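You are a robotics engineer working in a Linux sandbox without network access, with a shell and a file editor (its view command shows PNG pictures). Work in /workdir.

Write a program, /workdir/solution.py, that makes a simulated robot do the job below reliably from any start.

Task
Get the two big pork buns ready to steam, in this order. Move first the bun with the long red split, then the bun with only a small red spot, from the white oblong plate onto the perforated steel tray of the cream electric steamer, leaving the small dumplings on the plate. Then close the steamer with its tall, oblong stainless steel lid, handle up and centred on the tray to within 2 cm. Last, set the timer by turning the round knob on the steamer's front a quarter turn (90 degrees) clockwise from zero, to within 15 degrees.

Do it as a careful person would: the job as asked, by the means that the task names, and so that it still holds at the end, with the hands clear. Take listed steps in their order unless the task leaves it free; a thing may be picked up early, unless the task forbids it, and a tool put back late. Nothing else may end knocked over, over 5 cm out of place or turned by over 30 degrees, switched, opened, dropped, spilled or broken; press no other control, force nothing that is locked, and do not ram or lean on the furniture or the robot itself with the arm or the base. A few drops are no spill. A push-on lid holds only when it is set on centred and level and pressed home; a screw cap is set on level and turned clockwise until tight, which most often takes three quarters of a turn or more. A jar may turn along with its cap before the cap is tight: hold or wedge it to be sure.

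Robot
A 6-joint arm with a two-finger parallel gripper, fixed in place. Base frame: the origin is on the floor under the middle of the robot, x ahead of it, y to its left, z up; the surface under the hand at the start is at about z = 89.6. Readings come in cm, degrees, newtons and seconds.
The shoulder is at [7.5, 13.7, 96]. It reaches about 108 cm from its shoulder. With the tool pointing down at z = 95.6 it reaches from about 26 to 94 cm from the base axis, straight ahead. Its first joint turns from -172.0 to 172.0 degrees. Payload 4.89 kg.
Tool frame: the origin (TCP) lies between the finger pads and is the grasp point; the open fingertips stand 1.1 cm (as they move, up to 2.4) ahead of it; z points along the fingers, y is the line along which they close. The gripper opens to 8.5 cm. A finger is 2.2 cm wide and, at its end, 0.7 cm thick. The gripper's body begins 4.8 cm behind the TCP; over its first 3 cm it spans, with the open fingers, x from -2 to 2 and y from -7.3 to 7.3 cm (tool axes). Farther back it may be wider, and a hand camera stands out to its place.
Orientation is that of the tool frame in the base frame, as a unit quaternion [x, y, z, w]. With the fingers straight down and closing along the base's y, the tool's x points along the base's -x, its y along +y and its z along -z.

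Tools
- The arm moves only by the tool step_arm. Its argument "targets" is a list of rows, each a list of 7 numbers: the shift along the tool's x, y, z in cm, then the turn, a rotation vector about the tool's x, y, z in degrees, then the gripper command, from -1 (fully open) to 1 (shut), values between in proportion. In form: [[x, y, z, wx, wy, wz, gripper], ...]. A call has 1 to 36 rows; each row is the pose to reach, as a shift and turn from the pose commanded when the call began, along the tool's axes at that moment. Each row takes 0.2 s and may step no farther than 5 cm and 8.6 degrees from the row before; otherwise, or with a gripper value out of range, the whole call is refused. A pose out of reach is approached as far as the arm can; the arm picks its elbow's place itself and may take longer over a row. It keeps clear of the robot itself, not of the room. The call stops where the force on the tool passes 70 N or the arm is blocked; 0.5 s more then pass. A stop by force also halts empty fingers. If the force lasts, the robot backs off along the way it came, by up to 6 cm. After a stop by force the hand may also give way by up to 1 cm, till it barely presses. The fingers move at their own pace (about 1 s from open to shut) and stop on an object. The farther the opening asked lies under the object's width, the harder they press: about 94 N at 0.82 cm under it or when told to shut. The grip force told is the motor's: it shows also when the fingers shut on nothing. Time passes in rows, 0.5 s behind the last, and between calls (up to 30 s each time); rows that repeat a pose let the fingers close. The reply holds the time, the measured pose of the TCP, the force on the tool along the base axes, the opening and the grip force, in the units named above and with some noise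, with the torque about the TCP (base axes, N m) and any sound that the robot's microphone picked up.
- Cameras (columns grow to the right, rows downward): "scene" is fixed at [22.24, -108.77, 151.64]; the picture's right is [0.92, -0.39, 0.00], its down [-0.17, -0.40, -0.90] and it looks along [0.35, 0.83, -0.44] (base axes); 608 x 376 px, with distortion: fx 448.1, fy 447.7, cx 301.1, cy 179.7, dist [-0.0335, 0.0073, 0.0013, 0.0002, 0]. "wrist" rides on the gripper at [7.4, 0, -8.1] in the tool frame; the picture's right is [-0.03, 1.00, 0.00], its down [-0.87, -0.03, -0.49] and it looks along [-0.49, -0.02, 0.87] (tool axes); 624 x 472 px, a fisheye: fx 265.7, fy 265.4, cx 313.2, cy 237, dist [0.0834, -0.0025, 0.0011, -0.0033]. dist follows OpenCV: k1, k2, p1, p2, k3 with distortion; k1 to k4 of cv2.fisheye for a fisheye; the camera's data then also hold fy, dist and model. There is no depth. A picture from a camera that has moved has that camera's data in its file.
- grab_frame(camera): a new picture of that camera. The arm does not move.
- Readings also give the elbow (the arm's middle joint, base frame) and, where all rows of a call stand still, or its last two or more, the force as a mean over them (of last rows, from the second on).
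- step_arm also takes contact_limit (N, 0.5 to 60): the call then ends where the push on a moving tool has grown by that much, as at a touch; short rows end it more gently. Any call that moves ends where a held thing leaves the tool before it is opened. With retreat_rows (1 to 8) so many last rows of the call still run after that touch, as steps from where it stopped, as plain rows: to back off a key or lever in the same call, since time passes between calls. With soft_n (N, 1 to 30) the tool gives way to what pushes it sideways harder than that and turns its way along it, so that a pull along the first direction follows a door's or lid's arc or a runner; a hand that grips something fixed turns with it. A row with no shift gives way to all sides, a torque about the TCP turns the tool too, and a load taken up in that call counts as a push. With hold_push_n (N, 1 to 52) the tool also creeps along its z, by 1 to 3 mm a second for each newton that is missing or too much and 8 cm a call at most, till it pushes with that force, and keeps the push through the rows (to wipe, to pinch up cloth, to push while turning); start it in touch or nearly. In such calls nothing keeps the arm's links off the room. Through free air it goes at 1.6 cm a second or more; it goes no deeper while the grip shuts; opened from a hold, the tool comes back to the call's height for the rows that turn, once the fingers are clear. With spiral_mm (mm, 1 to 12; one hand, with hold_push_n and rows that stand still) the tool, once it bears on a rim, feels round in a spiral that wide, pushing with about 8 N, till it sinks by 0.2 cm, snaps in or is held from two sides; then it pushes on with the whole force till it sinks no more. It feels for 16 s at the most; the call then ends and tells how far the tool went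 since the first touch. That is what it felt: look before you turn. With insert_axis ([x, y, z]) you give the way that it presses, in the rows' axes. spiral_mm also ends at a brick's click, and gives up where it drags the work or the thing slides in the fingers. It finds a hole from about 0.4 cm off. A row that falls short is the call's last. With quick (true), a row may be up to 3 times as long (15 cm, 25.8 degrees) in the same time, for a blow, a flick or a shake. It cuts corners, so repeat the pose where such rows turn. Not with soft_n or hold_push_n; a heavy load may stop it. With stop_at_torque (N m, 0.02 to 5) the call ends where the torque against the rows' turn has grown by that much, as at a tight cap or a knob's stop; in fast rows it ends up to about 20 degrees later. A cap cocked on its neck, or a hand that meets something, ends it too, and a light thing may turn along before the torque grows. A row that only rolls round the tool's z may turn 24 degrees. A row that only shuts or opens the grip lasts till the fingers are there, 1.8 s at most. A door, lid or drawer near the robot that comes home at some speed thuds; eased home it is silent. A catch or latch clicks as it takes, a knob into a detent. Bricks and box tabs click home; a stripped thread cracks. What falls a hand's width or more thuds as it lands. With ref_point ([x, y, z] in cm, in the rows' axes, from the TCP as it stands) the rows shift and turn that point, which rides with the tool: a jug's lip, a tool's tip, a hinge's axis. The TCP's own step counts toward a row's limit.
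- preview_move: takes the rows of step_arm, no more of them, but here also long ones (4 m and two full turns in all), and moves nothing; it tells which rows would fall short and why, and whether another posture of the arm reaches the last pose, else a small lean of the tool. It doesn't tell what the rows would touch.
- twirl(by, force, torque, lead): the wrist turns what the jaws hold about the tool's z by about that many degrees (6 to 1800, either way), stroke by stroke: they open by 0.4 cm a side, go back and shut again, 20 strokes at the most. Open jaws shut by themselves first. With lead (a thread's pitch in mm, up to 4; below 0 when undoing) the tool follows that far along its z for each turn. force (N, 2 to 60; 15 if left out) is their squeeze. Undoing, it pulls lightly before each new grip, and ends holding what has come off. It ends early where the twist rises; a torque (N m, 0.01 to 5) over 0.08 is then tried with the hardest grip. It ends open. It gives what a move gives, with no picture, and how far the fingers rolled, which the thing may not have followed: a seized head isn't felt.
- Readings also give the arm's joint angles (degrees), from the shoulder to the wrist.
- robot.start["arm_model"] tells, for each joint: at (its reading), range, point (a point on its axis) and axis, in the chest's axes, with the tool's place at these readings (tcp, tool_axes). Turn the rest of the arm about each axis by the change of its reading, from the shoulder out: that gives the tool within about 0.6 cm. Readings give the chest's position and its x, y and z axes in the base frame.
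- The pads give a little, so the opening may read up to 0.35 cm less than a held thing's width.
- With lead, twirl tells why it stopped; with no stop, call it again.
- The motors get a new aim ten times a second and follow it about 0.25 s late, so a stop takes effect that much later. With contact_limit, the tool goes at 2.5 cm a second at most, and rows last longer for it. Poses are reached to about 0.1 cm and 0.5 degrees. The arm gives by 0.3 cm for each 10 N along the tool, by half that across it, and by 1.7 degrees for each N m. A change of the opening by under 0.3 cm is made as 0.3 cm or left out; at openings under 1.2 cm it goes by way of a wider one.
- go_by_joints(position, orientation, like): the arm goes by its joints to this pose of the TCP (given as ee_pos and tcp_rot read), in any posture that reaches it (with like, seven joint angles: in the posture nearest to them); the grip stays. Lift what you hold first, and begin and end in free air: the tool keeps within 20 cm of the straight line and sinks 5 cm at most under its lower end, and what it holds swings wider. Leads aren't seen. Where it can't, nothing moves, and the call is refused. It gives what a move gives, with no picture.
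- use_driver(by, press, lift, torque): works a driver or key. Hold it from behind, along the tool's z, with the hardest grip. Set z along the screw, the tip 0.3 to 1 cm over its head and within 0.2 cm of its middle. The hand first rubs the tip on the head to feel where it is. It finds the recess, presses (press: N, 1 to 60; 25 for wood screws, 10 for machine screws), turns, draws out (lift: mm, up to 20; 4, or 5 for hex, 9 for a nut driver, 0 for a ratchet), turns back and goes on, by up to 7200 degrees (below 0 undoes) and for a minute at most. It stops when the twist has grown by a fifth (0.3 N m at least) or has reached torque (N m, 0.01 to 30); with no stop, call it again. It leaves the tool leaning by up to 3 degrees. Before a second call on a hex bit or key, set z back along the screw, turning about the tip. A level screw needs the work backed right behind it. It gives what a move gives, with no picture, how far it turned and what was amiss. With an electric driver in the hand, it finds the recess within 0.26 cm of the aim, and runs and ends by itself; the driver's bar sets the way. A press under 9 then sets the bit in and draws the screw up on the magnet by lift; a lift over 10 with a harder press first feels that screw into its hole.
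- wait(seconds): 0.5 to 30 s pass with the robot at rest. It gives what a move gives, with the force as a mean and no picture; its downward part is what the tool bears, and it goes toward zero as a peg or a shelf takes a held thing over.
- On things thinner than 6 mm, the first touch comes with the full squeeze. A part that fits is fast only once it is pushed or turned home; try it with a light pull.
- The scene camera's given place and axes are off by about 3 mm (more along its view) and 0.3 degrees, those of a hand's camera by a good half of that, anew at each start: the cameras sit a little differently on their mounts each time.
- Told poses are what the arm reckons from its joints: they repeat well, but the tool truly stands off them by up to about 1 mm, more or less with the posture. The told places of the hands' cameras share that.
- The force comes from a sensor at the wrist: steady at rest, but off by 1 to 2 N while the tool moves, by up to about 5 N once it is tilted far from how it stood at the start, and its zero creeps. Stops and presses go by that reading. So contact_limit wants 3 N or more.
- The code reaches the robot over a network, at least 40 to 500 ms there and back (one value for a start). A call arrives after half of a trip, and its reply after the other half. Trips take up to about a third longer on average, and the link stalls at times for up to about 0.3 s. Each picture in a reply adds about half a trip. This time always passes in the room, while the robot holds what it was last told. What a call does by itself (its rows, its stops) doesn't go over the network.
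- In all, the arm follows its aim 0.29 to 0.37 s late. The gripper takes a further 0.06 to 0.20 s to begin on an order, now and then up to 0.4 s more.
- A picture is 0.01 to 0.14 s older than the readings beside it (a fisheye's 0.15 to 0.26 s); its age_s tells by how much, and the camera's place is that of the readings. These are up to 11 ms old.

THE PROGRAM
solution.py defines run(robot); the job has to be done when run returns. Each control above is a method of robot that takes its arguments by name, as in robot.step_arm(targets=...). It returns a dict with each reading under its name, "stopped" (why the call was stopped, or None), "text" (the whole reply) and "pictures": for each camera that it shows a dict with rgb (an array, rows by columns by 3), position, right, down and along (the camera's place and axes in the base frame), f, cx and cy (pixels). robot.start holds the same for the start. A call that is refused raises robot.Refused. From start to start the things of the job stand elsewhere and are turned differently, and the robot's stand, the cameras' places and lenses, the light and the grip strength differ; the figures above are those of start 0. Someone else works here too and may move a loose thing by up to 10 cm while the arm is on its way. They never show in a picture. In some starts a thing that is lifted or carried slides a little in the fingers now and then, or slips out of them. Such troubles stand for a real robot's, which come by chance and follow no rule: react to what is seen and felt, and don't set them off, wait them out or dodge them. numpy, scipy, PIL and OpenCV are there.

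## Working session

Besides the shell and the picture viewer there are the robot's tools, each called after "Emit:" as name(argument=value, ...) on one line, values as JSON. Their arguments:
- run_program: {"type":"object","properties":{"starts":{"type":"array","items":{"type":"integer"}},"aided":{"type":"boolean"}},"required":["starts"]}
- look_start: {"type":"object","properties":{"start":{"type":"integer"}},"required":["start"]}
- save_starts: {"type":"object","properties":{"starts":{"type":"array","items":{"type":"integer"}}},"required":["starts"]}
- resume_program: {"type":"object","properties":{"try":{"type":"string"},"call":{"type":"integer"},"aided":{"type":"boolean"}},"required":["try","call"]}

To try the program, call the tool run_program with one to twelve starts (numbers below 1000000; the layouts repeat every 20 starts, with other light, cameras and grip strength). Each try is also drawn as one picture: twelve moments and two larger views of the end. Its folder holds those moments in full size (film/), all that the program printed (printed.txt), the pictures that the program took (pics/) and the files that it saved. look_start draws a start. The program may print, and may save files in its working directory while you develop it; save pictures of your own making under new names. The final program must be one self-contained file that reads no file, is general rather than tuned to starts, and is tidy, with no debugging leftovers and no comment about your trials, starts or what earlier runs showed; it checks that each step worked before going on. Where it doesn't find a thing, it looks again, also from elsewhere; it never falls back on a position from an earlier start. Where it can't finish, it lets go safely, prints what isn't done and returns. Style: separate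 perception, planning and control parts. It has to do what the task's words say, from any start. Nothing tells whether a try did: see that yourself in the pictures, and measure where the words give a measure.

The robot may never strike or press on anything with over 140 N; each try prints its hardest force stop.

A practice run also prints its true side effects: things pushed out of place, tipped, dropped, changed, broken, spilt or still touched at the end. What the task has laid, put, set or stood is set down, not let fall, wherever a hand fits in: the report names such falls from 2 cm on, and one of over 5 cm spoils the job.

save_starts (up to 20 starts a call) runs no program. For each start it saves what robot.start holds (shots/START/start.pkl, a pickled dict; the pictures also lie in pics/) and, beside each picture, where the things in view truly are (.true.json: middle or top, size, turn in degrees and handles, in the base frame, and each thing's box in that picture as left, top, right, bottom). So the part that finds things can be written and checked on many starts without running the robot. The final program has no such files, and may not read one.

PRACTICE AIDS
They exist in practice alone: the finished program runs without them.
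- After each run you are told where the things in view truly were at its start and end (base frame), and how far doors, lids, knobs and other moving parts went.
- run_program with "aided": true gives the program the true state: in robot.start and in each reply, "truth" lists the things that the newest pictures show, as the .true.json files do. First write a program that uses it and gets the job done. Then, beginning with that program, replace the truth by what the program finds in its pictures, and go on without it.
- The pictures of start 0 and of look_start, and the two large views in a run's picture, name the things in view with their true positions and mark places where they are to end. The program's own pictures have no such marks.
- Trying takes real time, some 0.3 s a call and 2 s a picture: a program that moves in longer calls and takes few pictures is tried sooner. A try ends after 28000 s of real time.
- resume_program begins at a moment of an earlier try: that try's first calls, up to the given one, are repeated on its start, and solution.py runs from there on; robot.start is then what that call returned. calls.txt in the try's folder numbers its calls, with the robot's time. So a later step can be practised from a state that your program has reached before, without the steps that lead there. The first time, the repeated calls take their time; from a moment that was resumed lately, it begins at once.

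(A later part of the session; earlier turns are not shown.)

View /workdir/dev/v.png

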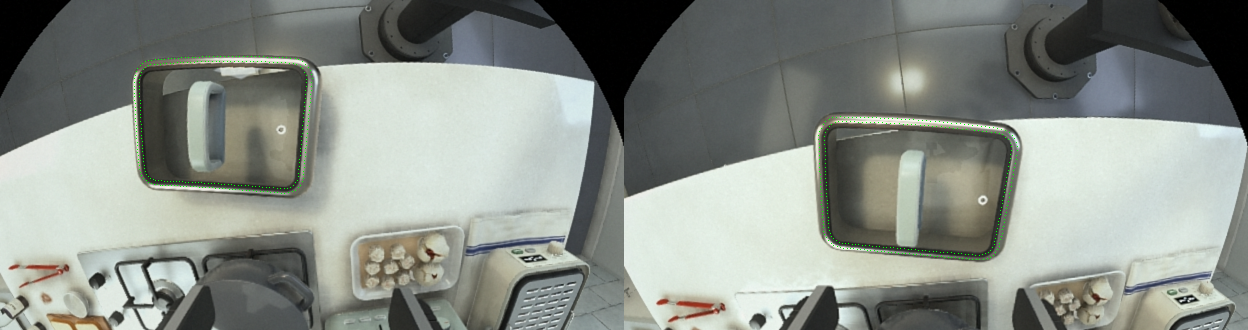

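```bash
cd /workdir/dev; cat > st.py <<'E'
import re,glob,sys,numpy as np
E=[];H=[];B=[];F=[];S={}
for f in [f for a in sys.argv[1:] for f in glob.glob(f'/workdir/runs/{a}*/log.txt')]:
    for l in open(f):
        m=re.search(r' w ([\d.]+) ff ([\d.]+)',l)
        if m:
            w,ff=map(float,m.groups())
            if w>5:E.append(ff)
            elif w>3.5 and ('bun' in l or 'feels' in l or 'holds' in l):H.append(ff)
        b=re.findall(r'r([\d.]+) l([-\d.]+) m([\d.]+)',l)
        if 'find_buns' in l:
            B+=b
            if len(b)>2:print(f,l[:200])
        elif b:F+=b
        m=re.match(r'\s+(\w+) .* s([\d.]+)$',l)
        if m:S.setdefault(m[1],[]).append(float(m[2]))
q=lambda a:np.percentile(a,[0,2,10,50,90,98,100]).round(2)
B=np.array(B,float);F=np.array(F,float)
print('empty',len(E),q(E),'held',len(H),q(H))
print('marks',q(B[B[:,2]>1.6,2]),q(B[B[:,2]<=1.6,2]),'like',q(B[:,1]),'close',q(F[:,1]))
for k,v in S.items():print(k,len(v),q(v))
E
python3 st.py 008
```

```text
empty 503 [0.  0.  0.  0.1 0.1 0.2 1. ] held 149 [0.4 0.5 0.7 1.2 1.7 2.1 2.4]
marks [2.1 2.1 2.2 2.7 3.2 3.3 3.3] [0.6  0.74 0.8  1.   1.1  1.1  1.1 ] like [1.12 1.18 1.27 1.44 1.65 1.75 1.81] close [1.18 1.19 1.25 1.35 1.48 1.53 1.56]
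measure_mount 98 [0.74 0.75 0.81 0.96 1.   1.   1.  ]
find_steamer 12 [0.91 0.92 0.96 1.   1.   1.   1.  ]
measure_steamer 12 [1. 1. 1. 1. 1. 1. 1.]
find_lid 21 [0.29 0.29 0.37 0.91 0.99 1.   1.  ]
track_steamer 36 [0.86 0.86 0.89 1.   1.   1.   1.  ]
measure_lid 48 [0.19 0.33 0.8  0.88 0.92 0.93 0.94]
measure_held_lid 30 [0.54 0.54 0.56 0.83 0.89 0.91 0.92]
```

```bash
cd /workdir/dev && wc -l s1.py s2.py s3.py s4.py wrap.py && cat s1.py
```

```text
  339 s1.py
  254 s2.py
  155 s3.py
  383 s4.py
   60 wrap.py
 1191 total
"""Load two pork buns into a steamer, close its lid and set its timer.

The file has four parts: geometry, perception, planning and control. Lengths are in cm and
angles in degrees, in the robot's base frame unless said otherwise.
"""
from contextlib import suppress
from dataclasses import astuple, dataclass, replace

import cv2
import numpy as np
from scipy.spatial.transform import Rotation

# ======================================================================================
# Geometry
# ======================================================================================

UP = np.array([0.0, 0.0, 1.0])
TOOL_DOWN = np.diag([-1.0, 1.0, -1.0])
MAX_OPENING = 8.5


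def rot(vector):
    """Rotation matrix of a rotation vector."""
    return Rotation.from_rotvec(np.asarray(vector, float), degrees=True).as_matrix()


def rot_x(angle):
    return rot([angle, 0, 0])


def rot_y(angle):
    return rot([0, angle, 0])


def rot_z(angle):
    return rot([0, 0, angle])


def rot_vector(matrix):
    return Rotation.from_matrix(matrix).as_rotvec(degrees=True)


def wrap(angle, period=360.0):
    return (angle + period / 2) % period - period / 2


def unit(vectors):
    return vectors / (np.linalg.norm(vectors, axis=-1, keepdims=True) + 1e-12)


def level_distance(a, b):
    return float(np.hypot(a[0] - b[0], a[1] - b[1]))


def fingertip_lead(opening):
    """How far the fingertips stand ahead of the TCP at this opening."""
    return 2.4 - 1.3 * (opening / MAX_OPENING) ** 2.5


@dataclass(frozen=True)
class Pose:
    """Place and axes of the tool or of a thing; scale is a thing's size over its model's."""
    place: np.ndarray
    axes: np.ndarray
    scale: float = 1.0

    def at(self, points):
        return self.place + self.scale * np.asarray(points, float) @ self.axes.T

    def local(self, points):
        return (np.asarray(points, float) - self.place) @ self.axes / self.scale

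    def shifted(self, by):
        return replace(self, place=self.place + np.asarray(by, float))

    def backed(self, distance):
        return self.shifted(-distance * self.axes[:, 2])

    def at_height(self, z):
        return self.shifted((z - self.place[2]) * UP)

    @property
    def yaw(self):
        return float(np.degrees(np.arctan2(self.axes[1, 0], self.axes[0, 0])))

    @property
    def tilt(self):
        return float(np.degrees(np.arccos(np.clip(self.axes[2, 2], -1, 1))))


# ======================================================================================
# Perception: pictures
# ======================================================================================

class View:
    """A picture of the wrist's fisheye camera, with the tool's pose and opening at that time.

    mount corrects the camera's told place, along the tool's axes.
    """

    def __init__(self, picture, tool, opening, mount=(0, 0, 0), mask_gripper=True):
        self.tool, self.opening = tool, opening
        self.rgb = cv2.GaussianBlur(np.asarray(picture["rgb"], np.float32), (0, 0), 0.7)
        self.gray = self.rgb.mean(axis=2)
        self.focal = np.array([picture["f"], picture["fy"]])
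        self.centre = np.array([picture["cx"], picture["cy"]])
        self.dist = np.array(picture["dist"], float)
        self.place = np.array(picture["position"], float) + tool.axes @ mount
        self.axes = np.array([picture[k] for k in ("right", "down", "along")], float).T
        self.clear = self._clear_mask() if mask_gripper else np.ones_like(self.gray)

    def project(self, points):
        q = (np.asarray(points, float) - self.place) @ self.axes
        radius = np.hypot(q[..., 0], q[..., 1]) + 1e-9
        angle = np.minimum(np.arctan2(radius, q[..., 2]), 1.5)
        bent = angle * np.polyval([*self.dist[::-1], 1.0], angle ** 2)
        return q[..., :2] * (bent / radius)[..., None] * self.focal + self.centre

    def rays(self, pixels):
        normed = ((np.asarray(pixels, float) - self.centre) / self.focal).reshape(-1, 1, 2)
        flat = cv2.fisheye.undistortPoints(normed, np.eye(3), self.dist)[:, 0]
        return unit(np.column_stack([flat, np.ones(len(flat))]) @ self.axes.T)

    def ray_ends(self, rays, height):
        return self.place + rays * ((height - self.place[2]) / rays[:, 2])[:, None]

    def sees(self, points):
        return sample(self.clear, self.project(points)) > 0.99

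    def _clear_mask(self):
        """1 where the picture shows the room, 0 on the gripper and outside the lens's circle."""
        rows, columns = np.indices(self.gray.shape)
        radius = np.hypot(columns - self.centre[0], rows - self.centre[1]) / self.focal[0]
        hidden = (radius > 1.17).astype(np.uint8)
        half, tip = self.opening / 2, fingertip_lead(self.opening)
        # Each piece of the gripper spans two cross-sections: (half width, y from, y to, z).
        pieces = [((1.15, half, half + 0.9, tip), (1.15, half, half + 1.6, tip - 4.0)),
                  ((1.9, half, half + 3.0, tip - 4.0), (2.0, 0.5, 7.3, -7.0)),
                  ((2.0, 0.0, 4.0, -5.0), (3.8, 0.0, 7.3, -8.0))]
        for side in (-1, 1):
            for piece in pieces:
                corners = [(x, side * y, z) for width, y0, y1, z in piece
                           for x in (-width, width) for y in np.linspace(y0, y1, 4)]
                pixels = self.project(self.tool.at(corners)).round().astype(np.int32)
                cv2.fillConvexPoly(hidden, cv2.convexHull(pixels), 1)
        hidden[[0, -1], :] = hidden[:, [0, -1]] = 1
        return 1 - cv2.dilate(hidden, np.ones((11, 11), np.uint8)).astype(np.float32)


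def sample(image, pixels):
    """Values of a picture at an array of (column, row) places."""
    pixels = np.asarray(pixels, np.float32)
    grid = pixels.reshape(-1, pixels.shape[-2] if pixels.ndim > 1 else 1, 2)
    values = cv2.remap(image, grid, None, cv2.INTER_LINEAR)
    return values.reshape(pixels.shape[:-1] + image.shape[2:])


def level_grid(middle, half_size, pitch):
    """Points of a level square; columns run along x and rows along y."""
    steps = np.arange(-half_size, half_size + pitch / 2, pitch)
    x, y = np.meshgrid(steps, steps)
    return np.asarray(middle, float) + np.stack([x, y, np.zeros_like(x)], axis=-1)


# ======================================================================================
# Perception: outlines of rigid things
# ======================================================================================

@dataclass(frozen=True)
class Outline:
    """Points on a thing's edges, each with the edge's direction and its brighter side.

    A rounded edge is given by its centre line; bulge is its radius, toward the brighter side.
    """
    points: np.ndarray
    along: np.ndarray
    bright: np.ndarray
    bulge: np.ndarray

    def __add__(self, other):
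        return Outline(*(np.concatenate(pair) for pair in zip(astuple(self), astuple(other))))

    def only(self, chosen):
        return Outline(*(field[chosen] for field in astuple(self)))

    def placed(self, place, axes=np.eye(3)):
        return Outline(self.points @ axes.T + place, self.along @ axes.T, self.bright @ axes.T,
                       self.bulge)

    def seen_from(self, eye):
        """The points where sight lines from the eye graze the edges."""
        normals = unit(np.cross(self.along, self.points - eye))
        normals *= np.sign((normals * self.bright).sum(axis=1))[:, None]
        return self.points + self.bulge[:, None] * normals


def straight_edge(start, end, bright, spacing=0.5, bulge=0.0):
    start, end = np.array(start, float), np.array(end, float)
    count = round(np.linalg.norm(end - start) / spacing) + 1
    return Outline(np.linspace(start, end, count), np.tile(unit(end - start), (count, 1)),
                   np.tile(np.array(bright, float), (count, 1)), np.full(count, bulge))


def rounded_oblong(length, width, radius, bright_inside, spacing=0.5, bulge=0.0):
    """Outline in the xy plane, with its length along x."""
    points, normals = [], []
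    inner = np.array([length / 2 - radius, width / 2 - radius])
    corners = inner * np.array([[1, 1], [-1, 1], [-1, -1], [1, -1]])
    for k, corner in enumerate(corners):
        count = max(1, round(radius * np.pi / 2 / spacing))
        for angle in (k + (np.arange(count) + 0.5) / count) * np.pi / 2:
            normals.append([np.cos(angle), np.sin(angle)])
            points.append(corner)
        side = corners[(k + 1) % 4] - corner
        count = round(np.linalg.norm(side) / spacing)
        for step in range(count):
            normals.append([np.cos((k + 1) * np.pi / 2), np.sin((k + 1) * np.pi / 2)])
            points.append(corner + side * (step + 0.5) / count)
    points, normals = (np.pad(np.array(a), ((0, 0), (0, 1))) for a in (points, normals))
    return Outline(points + radius * normals, np.cross(UP, normals),
                   -normals if bright_inside else normals, np.full(len(points), bulge))


def search_outlines(view, outlines, middle, half_size, count=3):
    """Likely level poses, at the height of middle, of a thing made of level outlines."""
    pitch = 0.4
    reach = int(max(np.hypot(*o.points[:, :2].T).max() for o in outlines) / pitch) + 2
    grid = level_grid(middle, half_size + reach * pitch, pitch)
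    fields = []
    for outline in outlines:
        pixels = view.project(grid + outline.points[0, 2] * UP)
        image = cv2.GaussianBlur(np.log(sample(view.gray, pixels) + 20), (0, 0), 0.8)
        slope = np.dstack(np.gradient(image)[::-1])
        slope /= np.linalg.norm(slope, axis=2, keepdims=True) + 0.04
        fields.append((slope * sample(view.clear, pixels)[..., None]).astype(np.float32))
    yaws = np.arange(-90, 90, 3.0)
    scores = []
    for yaw in yaws:
        score = 0
        for outline, field in zip(outlines, fields):
            turned = outline.placed(0, rot_z(yaw))
            cells = np.round(turned.points[:, :2] / pitch).astype(int) + reach
            kernel = np.zeros((2 * reach + 1, 2 * reach + 1, 2), np.float32)
            np.add.at(kernel, (cells[:, 1], cells[:, 0]), turned.bright[:, :2] / len(cells))
            score = score + cv2.matchTemplate(field, kernel, cv2.TM_CCORR)
        scores.append(score)
    best, best_yaw = np.max(scores, axis=0), np.argmax(scores, axis=0)
    poses = []
    for _ in range(count):
        row, column = np.unravel_index(best.argmax(), best.shape)
        poses.append(Pose(grid[row + reach, column + reach], rot_z(yaws[best_yaw[row, column]])))
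        cv2.circle(best, (int(column), int(row)), 5, -9, -1)
    return poses


@dataclass(frozen=True)
class EdgeMatch:
    """For each point of an outline: where its edge lies in a picture, and how distinct it is."""
    view: View
    points: np.ndarray
    pixels: np.ndarray
    across: np.ndarray
    weights: np.ndarray
    in_view: np.ndarray

    def misses(self, pose, nudge=0.0):
        """Pixels by which the points, at this pose, lie on the bright side of their edges."""
        offsets = self.view.project(pose.at(self.points + nudge)) - self.pixels
        return (offsets * self.across).sum(axis=1)


def match_edges(view, outline, pose, span):
    """Look across each point of the outline, up to span cm, for its edge in the picture."""
    local = outline.seen_from(pose.local(view.place))
    points = pose.at(local)
    pixels = view.project(points)
    along = unit(view.project(pose.at(local + 0.05 * outline.along)) - pixels)
    across = np.stack([-along[:, 1], along[:, 0]], axis=1)
    to_bright = view.project(pose.at(local + 0.05 * outline.bright)) - pixels
    across *= np.sign((across * to_bright).sum(axis=1))[:, None]
    spans = np.clip(span * view.focal[0] / np.linalg.norm(points - view.place, axis=1), 1.5, 25)
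    steps = np.arange(-2 * np.ceil(spans.max()) - 4, 2 * np.ceil(spans.max()) + 5) / 2
    lines = pixels[:, None] + steps[None, :, None] * across[:, None]
    values = sample(view.gray, lines)
    steps = steps[1:-1]
    rise = (values[:, 2:] - values[:, :-2]) * (sample(view.clear, lines)[:, 1:-1] > 0.99)
    contrast = rise / (values[:, 1:-1] + 25)
    peaks = (rise >= np.roll(rise, 1, axis=1)) & (rise > np.roll(rise, -1, axis=1))
    nearness = np.clip(1 - 0.6 * (steps / spans[:, None]) ** 2, 0, None)
    merit = (np.sqrt(np.clip(contrast, 0, None)) * nearness * peaks)[:, 1:-1]
    index, best = np.arange(len(points)), merit.argmax(axis=1) + 1
    before, peak, after = (rise[index, best + k] for k in (-1, 0, 1))
    between = np.clip((after - before) / (2 * (2 * peak - before - after) + 1e-6), -0.5, 0.5)
    found = pixels + (steps[best] + between / 2)[:, None] * across
    weights = np.clip((contrast[index, best] - 0.025) / 0.06, 0, 1) * (merit.max(axis=1) > 0)
    in_view = view.sees(points)
    return EdgeMatch(view, local, found, across, weights * in_view, in_view)


@dataclass(frozen=True)
class Fit:
    """A fitted pose and the share of the visible outline that the pictures confirm."""
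    pose: Pose
    support: float


def fit_outline(views, outline, guess, spans=(0.8, 0.5, 0.3, 0.2, 0.2),
                shift=(5.0, 5.0, 1.0), tilt=0.0, yaw=20.0, scale=0.0):
    """Fit a thing's outline to its edges in the views, by robust least squares.

    shift (along the thing's axes), tilt, yaw and scale tell how far the guess may be off.
    """
    spread = np.array([*shift, tilt, tilt, yaw, scale])
    free = np.flatnonzero(spread)
    prior = 1 / spread[free] ** 2

    def moved(x):
        return Pose(guess.at(x[:3]), guess.axes @ rot(x[3:6]), guess.scale + x[6])

    def misses(x):
        pose = moved(x)
        return np.concatenate([match.misses(pose) for match in matches])

    x = np.zeros(len(spread))
    for span in spans:
        matches = [match_edges(view, outline, moved(x), span) for view in views]
        strength = np.concatenate([match.weights for match in matches])
        for _ in range(3):
            miss = misses(x)
            slopes = np.stack([(misses(x + 1e-3 * np.eye(len(x))[k]) - miss) / 1e-3
                               for k in free], axis=1)
            weighted = slopes.T * strength / (1 + (miss / (8 * span)) ** 2) ** 2
            x[free] -= np.linalg.solve(weighted @ slopes + np.diag(prior),
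                                       weighted @ miss + prior * x[free])
    confirmed = (np.abs(misses(x)) < 1.5) & (strength > 0.2)
    in_view = sum(match.in_view.sum() for match in matches)
    return Fit(moved(x), float(confirmed.sum() / max(in_view, 0.4 * len(confirmed))))
```

```bash
cd /workdir/dev && cat s2.py
```

```text
def pad_edges(side):
    """Tip and far edge of a fully open finger pad, in the tool's axes."""
    y, tip = side * MAX_OPENING / 2, fingertip_lead(MAX_OPENING)
    return (straight_edge([-0.85, y, tip], [0.7, y, tip], [0, -side, 1], 0.08)
            + straight_edge([-1.1, y, tip - 0.4], [-1.1, y, tip - 3.2], [-1, -side, 0], 0.15))


PADS = pad_edges(-1) + pad_edges(1)


def measure_mount(picture, tool):
    """The camera's offset from its told place, from how it sees the open pads; or None."""
    view = View(picture, tool, MAX_OPENING, mask_gripper=False)
    fit = fit_outline([view], PADS, tool, spans=(0.6, 0.4, 0.2, 0.1), yaw=0.15)
    offset = -tool.local(fit.pose.place)
    return offset if fit.support > 0.85 and np.linalg.norm(offset) < 1.2 else None


# ======================================================================================
# Perception: the steamer
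# ======================================================================================

# The steamer's frame: origin in the middle of the tray's top, x from the front to the back.
STEAMER_HEIGHT = 12.7
TRAY = rounded_oblong(25.2, 17.25, 2.35, True).placed([0, 0, 0.15])
TRAY_REAR = TRAY.only(TRAY.points[:, 0] > 0)
PANEL_AXES = np.array([[0, 0, -1], [-1, 0, 0], [0, 1, 0]], float)
PANEL = (rounded_oblong(5.9, 2.5, 0.2, False, 0.2).placed([-14.94, -3.33, -4.32], PANEL_AXES)
         + rounded_oblong(2.8, 1.82, 0.9, False, 0.2).placed([-15.07, -5.06, -7.31], PANEL_AXES))
KNOB_FACE = np.array([-16.9, 3.64, -5.45])
KNOB_WIDTH = 3.1
POINTER_AT_ZERO = -135.0


def best_fit(view, outline, guesses, least_support, **limits):
    fits = [fit_outline([view], outline, guess, **limits) for guess in guesses]
    best = max(fits, key=lambda fit: fit.support)
    return best.pose if best.support >= least_support else None


def find_steamer(view, middle, half_size):
    """Search around middle for the tray; the steamer's front is the end toward the robot."""
    return best_fit(view, TRAY, search_outlines(view, [TRAY], middle, half_size), 0.8)


def measure_steamer(view, guess):
    """Pose of the steamer from a close view of its tray; None if it is not near the guess."""
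    return best_fit(view, TRAY, [guess], 0.75, spans=(1.5, 0.8, 0.5, 0.3, 0.2))


def track_steamer(view, steamer, outline=TRAY):
    """The steamer's pose if it still stands there, else where it has been moved; or None."""
    fit = fit_outline([view], outline, steamer, shift=(5, 5, 0))
    if fit.support > 0.65 and level_distance(fit.pose.place, steamer.place) < 0.7:
        return steamer
    guesses = search_outlines(view, [outline], steamer.place, 14)
    return best_fit(view, outline, guesses, 0.8, shift=(5, 5, 0))


def measure_panel(view, steamer):
    """The steamer's pose refined by the display and start button beside the knob; or None."""
    return best_fit(view, PANEL, [steamer], 0.7, spans=(1.2, 0.6, 0.3, 0.2, 0.2),
                    shift=(1, 1, 0), yaw=0)


def read_timer(view, steamer):
    """The knob's clockwise turn from zero, by the red pointer on its face; or None."""
    grid = level_grid([0, 0, 0], 1.5, 0.04)
    face = grid[..., :2]
    colour = np.log(sample(view.rgb, view.project(steamer.at(KNOB_FACE + grid @ PANEL_AXES.T))) + 8)
    on_face = np.linalg.norm(face, axis=2) < 1.45
    redness = colour[..., 0] - colour[..., 1]
    redness = (redness - np.median(redness[on_face])) * on_face
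    if redness.max() < 0.07:
        return None
    _, labels = cv2.connectedComponents((redness > 0.4 * redness.max()).astype(np.uint8))
    pointer = labels == labels.flat[redness.argmax()]
    if pointer.sum() < 20:
        return None
    middle = np.average(face[pointer], axis=0, weights=redness[pointer])
    spreads, directions = np.linalg.eigh(np.cov(face[pointer].T, aweights=redness[pointer]))
    if spreads[1] < 2 * spreads[0]:
        return None
    right, up = directions[:, 1] * np.sign(directions[:, 1] @ middle)
    return float(wrap(np.degrees(np.arctan2(right, up))) - POINTER_AT_ZERO)


# ======================================================================================
# Perception: the lid
# ======================================================================================

# The lid's frame: origin in the middle of its foot, x along its length; the handle runs along y.
LID_HANDLE = np.array([0.0, 0.0, 16.8])
HANDLE_WIDTH = 2.25
LID_SEAT = np.array([0.0, 0.0, -1.0])
GASKET = (rounded_oblong(23.13, 16.46, 2.07, True, bulge=0.54).placed([0, 0, 10.94])
          + rounded_oblong(24.47, 17.59, 2.59, False, bulge=-0.46).placed([0, 0, 11.24]))
NEAR_FOOT = straight_edge([-13.8, -5, 0], [-13.8, 6, 0], [1, 0, 0], 0.2)
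LID_FROM_AFAR = [rounded_oblong(22.0, 15.4, 1.5, True).placed([0, 0, 10.9]),
                 rounded_oblong(26.4, 18.6, 3.0, False).placed([0, 0, 10.0]),
                 rounded_oblong(2.3, 9.6, 0.5, True).placed([0, 0, 16.9])]


def facing_away(lid):
    """Of the lid's two equal poses, the one whose x points away from the robot or to its right."""
    bearing = np.degrees(np.arctan2(lid.place[1], lid.place[0]))
    return lid if abs(wrap(lid.yaw - bearing + 30)) < 90 else replace(lid, axes=lid.axes @ rot_z(180))


def find_lid(view, middle, half_size):
    """Search for the lid, standing handle up around middle; or None."""
    guesses = search_outlines(view, LID_FROM_AFAR, middle, half_size)
    return best_fit(view, GASKET, [facing_away(guess) for guess in guesses], 0.75, tilt=2.0)


def measure_lid(view, guess):
    """Pose of the lid from a close view; None if it is not near the guess."""
    return best_fit(view, GASKET, [guess], 0.65, spans=(0.8, 0.5, 0.4, 0.3, 0.2, 0.2), tilt=3.0)


def measure_held_lid(view, guess):
    """Pose of the lid that hangs in the fingers above the steamer; or None.

    It may have slid and swung. The near edge of its foot shows through the glass.
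    """
    handle = replace(guess, place=guess.at(LID_HANDLE))
    guesses = [replace(handle.shifted(slide * view.tool.axes[:, 2]), axes=handle.axes @ rot_y(swing))
               for swing in (0, -4, 4, -9, 9) for slide in (0, 1, 2)]
    outline = (GASKET + NEAR_FOOT).placed(-LID_HANDLE)
    handle = best_fit(view, outline, guesses, 0.65, shift=(0.3, 1, 1), tilt=5.0, yaw=2.0)
    return handle and replace(handle, place=handle.at(-LID_HANDLE))


# ======================================================================================
# Perception: the buns
# ======================================================================================

BUN_RADII = (2.85, 3.0, 3.15)
BUN_FLATNESS = 0.69
BUN_CENTRE_HEIGHT = 1.6
PLATE_FLOOR = 0.6
MARK_HEIGHT = 1.7
LEAST_LIKENESS = 0.7


@dataclass(frozen=True)
class Bun:
    """A bun's middle and radius, how bun-like it looks and its red mark's length (0: not seen)."""
    centre: np.ndarray
    radius: float
    likeness: float
    mark: float = 0.0


class DoughMap:
    """The colours and rims in a view, free of the camera's colour cast."""

    def __init__(self, view):
        self.view = view
        light = view.rgb[(view.clear > 0) & (view.gray > 60) & (view.rgb.max(axis=2) < 245)]
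        cast = np.median(light / light.mean(axis=1, keepdims=True), axis=0) if len(light) else 1.0
        red, green, blue = np.moveaxis(np.log(view.rgb / cast + 8).astype(np.float32), 2, 0)
        self.light = (red + green) / 2
        self.yellow = self.light - blue
        self.red = red - green
        # Dough is more yellow than the plate, the tray and the counter, and less than the paper.
        self.dough = np.interp(self.yellow, [0.02, 0.08, 0.3, 0.42], [0, 1, 1, 0]).astype(np.float32)
        tensor = 0
        for channel, noise, blur in ((self.light, 0.015, 0.6), (self.yellow, 0.005, 1.2)):
            gy, gx = np.gradient(cv2.GaussianBlur(channel, (0, 0), blur) / noise)
            tensor = tensor + np.dstack([gx * gx - gy * gy, 2 * gx * gy, gx * gx + gy * gy])
        self.rims = (tensor[..., :2] / (tensor[..., 2:] + 1)).astype(np.float32)

    def red_marks(self):
        """For each red patch below the camera, the sight lines of its pixels."""
        red = (self.red > 0.27) & (self.yellow > 0.15) & (self.view.clear > 0)
        count, labels = cv2.connectedComponents(red.astype(np.uint8))
        for label in range(1, count):
            rows, columns = np.nonzero(labels == label)
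            if len(rows) >= 5 and self.red[rows, columns].max() > 0.34:
                rays = self.view.rays(np.stack([columns, rows], axis=1))
                if rays[:, 2].max() < -0.3:
                    yield rays

    def likeness(self, centres, radius):
        """For each centre: how well a round, cream-coloured body with a clear rim shows there."""
        view, radii = self.view, radius * np.array([1, 1, BUN_FLATNESS])
        sight = ((view.place - centres) / radii)[:, None]
        nearness = 1 / (sight ** 2).sum(axis=2, keepdims=True)
        sideways = unit(np.cross(sight, [1.0, 0.1, 0.0]))
        angles = np.linspace(0, 2 * np.pi, 48, endpoint=False)[:, None]
        ring = np.cos(angles) * sideways + np.sin(angles) * unit(np.cross(sight, sideways))
        contour = (sight * nearness + np.sqrt(np.abs(1 - nearness)) * ring) * radii
        middle = view.project(centres)[:, None]
        spokes = view.project(centres[:, None] + contour) - middle
        tx, ty = np.moveaxis(unit(np.roll(spokes, 1, axis=1) - np.roll(spokes, -1, axis=1)), 2, 0)
        direction = np.stack([ty * ty - tx * tx, -2 * tx * ty], axis=-1)

        def on_ring(image, share):
            return sample(image, middle + share * spokes)

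        rim = np.max([cv2.blur((on_ring(self.rims, share) * direction).sum(axis=2), (3, 1))
                      * (1 - 40 * (share - 1) ** 2) for share in (0.92, 0.96, 1, 1.04, 1.08)], axis=0)
        body = (0.25 * on_ring(self.dough, 0.5) + 0.55 * on_ring(self.dough, 0.9)
                - 0.3 * on_ring(self.dough, 1.12))
        shade = np.tanh((on_ring(self.light, 0.9) - on_ring(self.light, 1.12)) / 0.15)
        seen = on_ring(view.clear, 1.0)
        return ((rim + body + 0.3 * shade) * seen).mean(axis=1) / np.maximum(seen.mean(axis=1), 0.9)


def fit_bun(maps, guess, reach):
    """The best fitting bun within reach of the guess, at its height."""
    def around(middle, half_size, pitch):
        grid = level_grid(middle, half_size, pitch).reshape(-1, 3)
        return grid[np.linalg.norm(grid - middle, axis=1) <= half_size]

    def likeness(centres, radius):
        return np.mean([dough_map.likeness(centres, radius) for dough_map in maps], axis=0)

    centres = around(guess, reach, 0.3)
    centres = around(centres[likeness(centres, BUN_RADII[1]).argmax()], 0.6, 0.12)
    scores = np.array([likeness(centres, radius) for radius in BUN_RADII])
    weights = np.exp((scores - scores.max()) / 0.02)
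    weights /= weights.sum()
    return Bun(weights.sum(axis=0) @ centres, float(weights.sum(axis=1) @ BUN_RADII),
               float(scores.max()))


def resting_height(steamer, place):
    """The height of the middle of a bun that lies at this place: on the tray, or on the plate."""
    x, y, _ = steamer.local(place)
    support = 0 if abs(x) < 15 and abs(y) < 11 else PLATE_FLOOR - STEAMER_HEIGHT
    return steamer.place[2] + support + BUN_CENTRE_HEIGHT


def find_buns(view, steamer):
    """The buns that show a red mark; those with the longest marks first."""
    dough_map = DoughMap(view)
    marks = []
    for rays in dough_map.red_marks():
        on_tray = view.ray_ends(rays, steamer.place[2] + BUN_CENTRE_HEIGHT + MARK_HEIGHT)
        points = view.ray_ends(rays, resting_height(steamer, on_tray.mean(axis=0)) + MARK_HEIGHT)
        length = float(4 * np.sqrt(np.linalg.eigvalsh(np.cov(points.T))[-1]))
        if 0.5 < length < 7:
            marks.append((length, points.mean(axis=0)))
    buns = []
    for length, place in sorted(marks, key=lambda mark: -mark[0])[:12]:
        bun = fit_bun([dough_map], place - MARK_HEIGHT * UP, 2.7)
        if bun.likeness > LEAST_LIKENESS and all(level_distance(bun.centre, other.centre) > 4
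                                                 for other in buns):
            buns.append(replace(bun, mark=length))
    return buns
```

```bash
cd /workdir/dev && cat s3.py
```

```text
# ======================================================================================
# Planning
# ======================================================================================

ROUGH_COUNTER_HEIGHT = 89.6
TRAVEL_HEIGHT = 24.0
BUN_GRIP_RISE = 1.2
HANDLE_GRIP_DEPTH = 0.4
SHOULDER = np.array([6.0, 0.0, 96.0])
ARM_REACH = 80.0


@dataclass(frozen=True)
class BunKind:
    """How to know a bun, the openings to pass and to hold it, and its place along the tray."""
    name: str
    marks: tuple
    loose: float
    snug: float
    slot: float

    def fits(self, bun):
        return self.marks[0] < bun.mark <= self.marks[1]


SPLIT_BUN = BunKind("the bun with the long split", (1.6, 7.0), 7.2, 4.4, 2.5)
SPOT_BUN = BunKind("the bun with the small spot", (0.0, 1.6), 6.7, 3.9, -5.0)


@dataclass(frozen=True)
class Block:
    """An obstacle: a box between two corners in some frame, with a rounded skin."""
    frame: Pose
    low: tuple
    high: tuple
    skin: float = 2.0

    def intrusion(self, points):
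        """How deep the deepest of the points lies under the skin."""
        local = self.frame.local(points)
        beyond = np.maximum(self.low - local, local - self.high)
        distance = np.linalg.norm(np.maximum(beyond, 0), axis=1) + np.minimum(beyond.max(axis=1), 0)
        return max(0.0, self.skin - distance.min())


def steamer_blocks(steamer):
    return [Block(steamer, (-15.5, -11, -STEAMER_HEIGHT), (15.5, 11, -2))]


def lid_blocks(lid):
    return [Block(lid, (-14, -10, 0), (14, 10, 11.5)), Block(lid, (-1.2, -5, 0), (1.2, 5, 17.2))]


def appliance_block(steamer, rear_bun):
    """The room behind the plate, which is taken up by other appliances."""
    return Block(Pose(rear_bun.centre, steamer.axes), (6.3, -40, -3), (40, 9, 18), 3.0)


def bun_block(bun):
    return Block(Pose(bun.centre, np.eye(3)), (0, 0, -2), (0, 0, 0), bun.radius + 1.0)


def hand_points(opening):
    """Points on the outside of the fingers, the gripper's body and the camera, in tool axes."""
    half, tip = opening / 2, fingertip_lead(opening)
    sections = [(-1.1, 1.1, half + 0.7, tip), (-1.1, 1.1, half + 1.6, tip - 4), (-2, 2, 7.3, -5),
                (-2, 2, 7.3, -8), (-5.7, 10, 2, -8.3), (-5.7, 10, 2, -12), (-4.5, 4.5, 4, -18)]
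    return np.array([(x, side * y, z) for x0, x1, y, z in sections
                     for x in (x0, x1) for side in (-1, 1)])


def arm_stretch(tool):
    """How far the wrist lies from the shoulder, in the arm's plane, at this pose of the tool."""
    wrist = tool.backed(24.2).place - SHOULDER
    offset = 13.4
    heading = np.arctan2(wrist[1], wrist[0]) - np.arcsin(min(1, offset / np.hypot(*wrist[:2])))
    normal = np.array([-np.sin(heading), np.cos(heading), 0])
    return np.linalg.norm(wrist - 10 * unit(np.cross(tool.axes[:, 2], normal)) - offset * normal)


def downward(yaw=0.0, lean=0.0):
    """Tool axes with the fingers pointing down and, by lean, toward the heading yaw."""
    return rot_z(yaw) @ rot_y(-lean) @ TOOL_DOWN


def vantage(target, height, yaw=0.0, lean=0.0):
    """A tool pose this high over the target that shows it clear of the fingers."""
    ahead = height * np.tan(np.radians(17 - lean))
    tool = Pose(target + rot_z(yaw) @ [ahead - 3, 0, height], downward(yaw, lean))
    while arm_stretch(tool) > ARM_REACH:
        tool = tool.shifted(-unit(tool.place - SHOULDER))
    return tool


def bun_grasps(bun, yaw, blocks):
    """Tool poses that take the bun by its sides, the freest first."""
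    def cost(turn, lean):
        tool = grasp(turn, lean)
        points = np.concatenate([tool.backed(d).at(hand_points(7.2)) for d in (0, 4, 8)])
        return (sum(block.intrusion(points) ** 2 for block in blocks)
                + max(0, arm_stretch(tool) - ARM_REACH) ** 2 + (turn / 25) ** 2 + (lean / 18) ** 2)

    def grasp(turn, lean):
        return Pose(bun.centre + BUN_GRIP_RISE * UP, downward(yaw + turn, lean))

    choices = [(turn, lean) for turn in range(-90, 91, 15) for lean in range(-12, 25, 6)]
    return [grasp(*choice) for choice in sorted(choices, key=lambda choice: cost(*choice))]


def bun_set_down(steamer, slot):
    """The tool pose at which a held bun rests on the tray."""
    return Pose(steamer.at([slot, 0, BUN_CENTRE_HEIGHT + BUN_GRIP_RISE - 0.1]),
                downward(steamer.yaw, 12))


def lies_on_tray(bun, steamer):
    """Whether the bun lies on the tray where the lid will clear it."""
    x, y, z = steamer.local(bun.centre)
    return abs(x) < 9.5 and abs(y) < 5.5 and z > 0


def handle_grasp(lid, lean):
    axes = downward(lid.yaw, lean) @ rot_z(-90)
    return Pose(lid.at(LID_HANDLE), axes).backed(-HANDLE_GRIP_DEPTH)


def lid_over(steamer, height, ahead=0.0):
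    """The lid's pose, level and this high over its seat."""
    return Pose(steamer.at(LID_SEAT + [ahead, 0, height]), steamer.axes)


def handle_lean(lid, steamer):
    """The least lean of the tool at which the arm reaches the lid and its seat."""
    lids = (lid, lid.shifted(19 * UP), lid_over(steamer, 7))
    return next((lean for lean in (20, 25, 30)
                 if max(arm_stretch(handle_grasp(pose, lean)) for pose in lids) < ARM_REACH), 35)


def carried(pose, frame, new_frame):
    """Where a pose goes that is fixed to a frame, when the frame goes to new_frame."""
    return Pose(new_frame.at(frame.local(pose.place)), new_frame.axes @ frame.axes.T @ pose.axes)


def is_seated(lid, steamer):
    x, y, z = steamer.local(lid.place) - LID_SEAT
    return np.hypot(x, y) < 0.9 and z < 0.45 and lid.tilt < 2.5


def knob_pose(steamer, distance, roll=0.0, aside=0.0, above=0.0):
    """The tool facing the knob, this far before its face and rolled clockwise, camera on top."""
    axes = steamer.axes @ rot_x(roll)
    return Pose(steamer.at(KNOB_FACE) + axes @ [-distance, aside, above + 0.15],
                axes @ downward(0, 80) @ rot_z(180))
```

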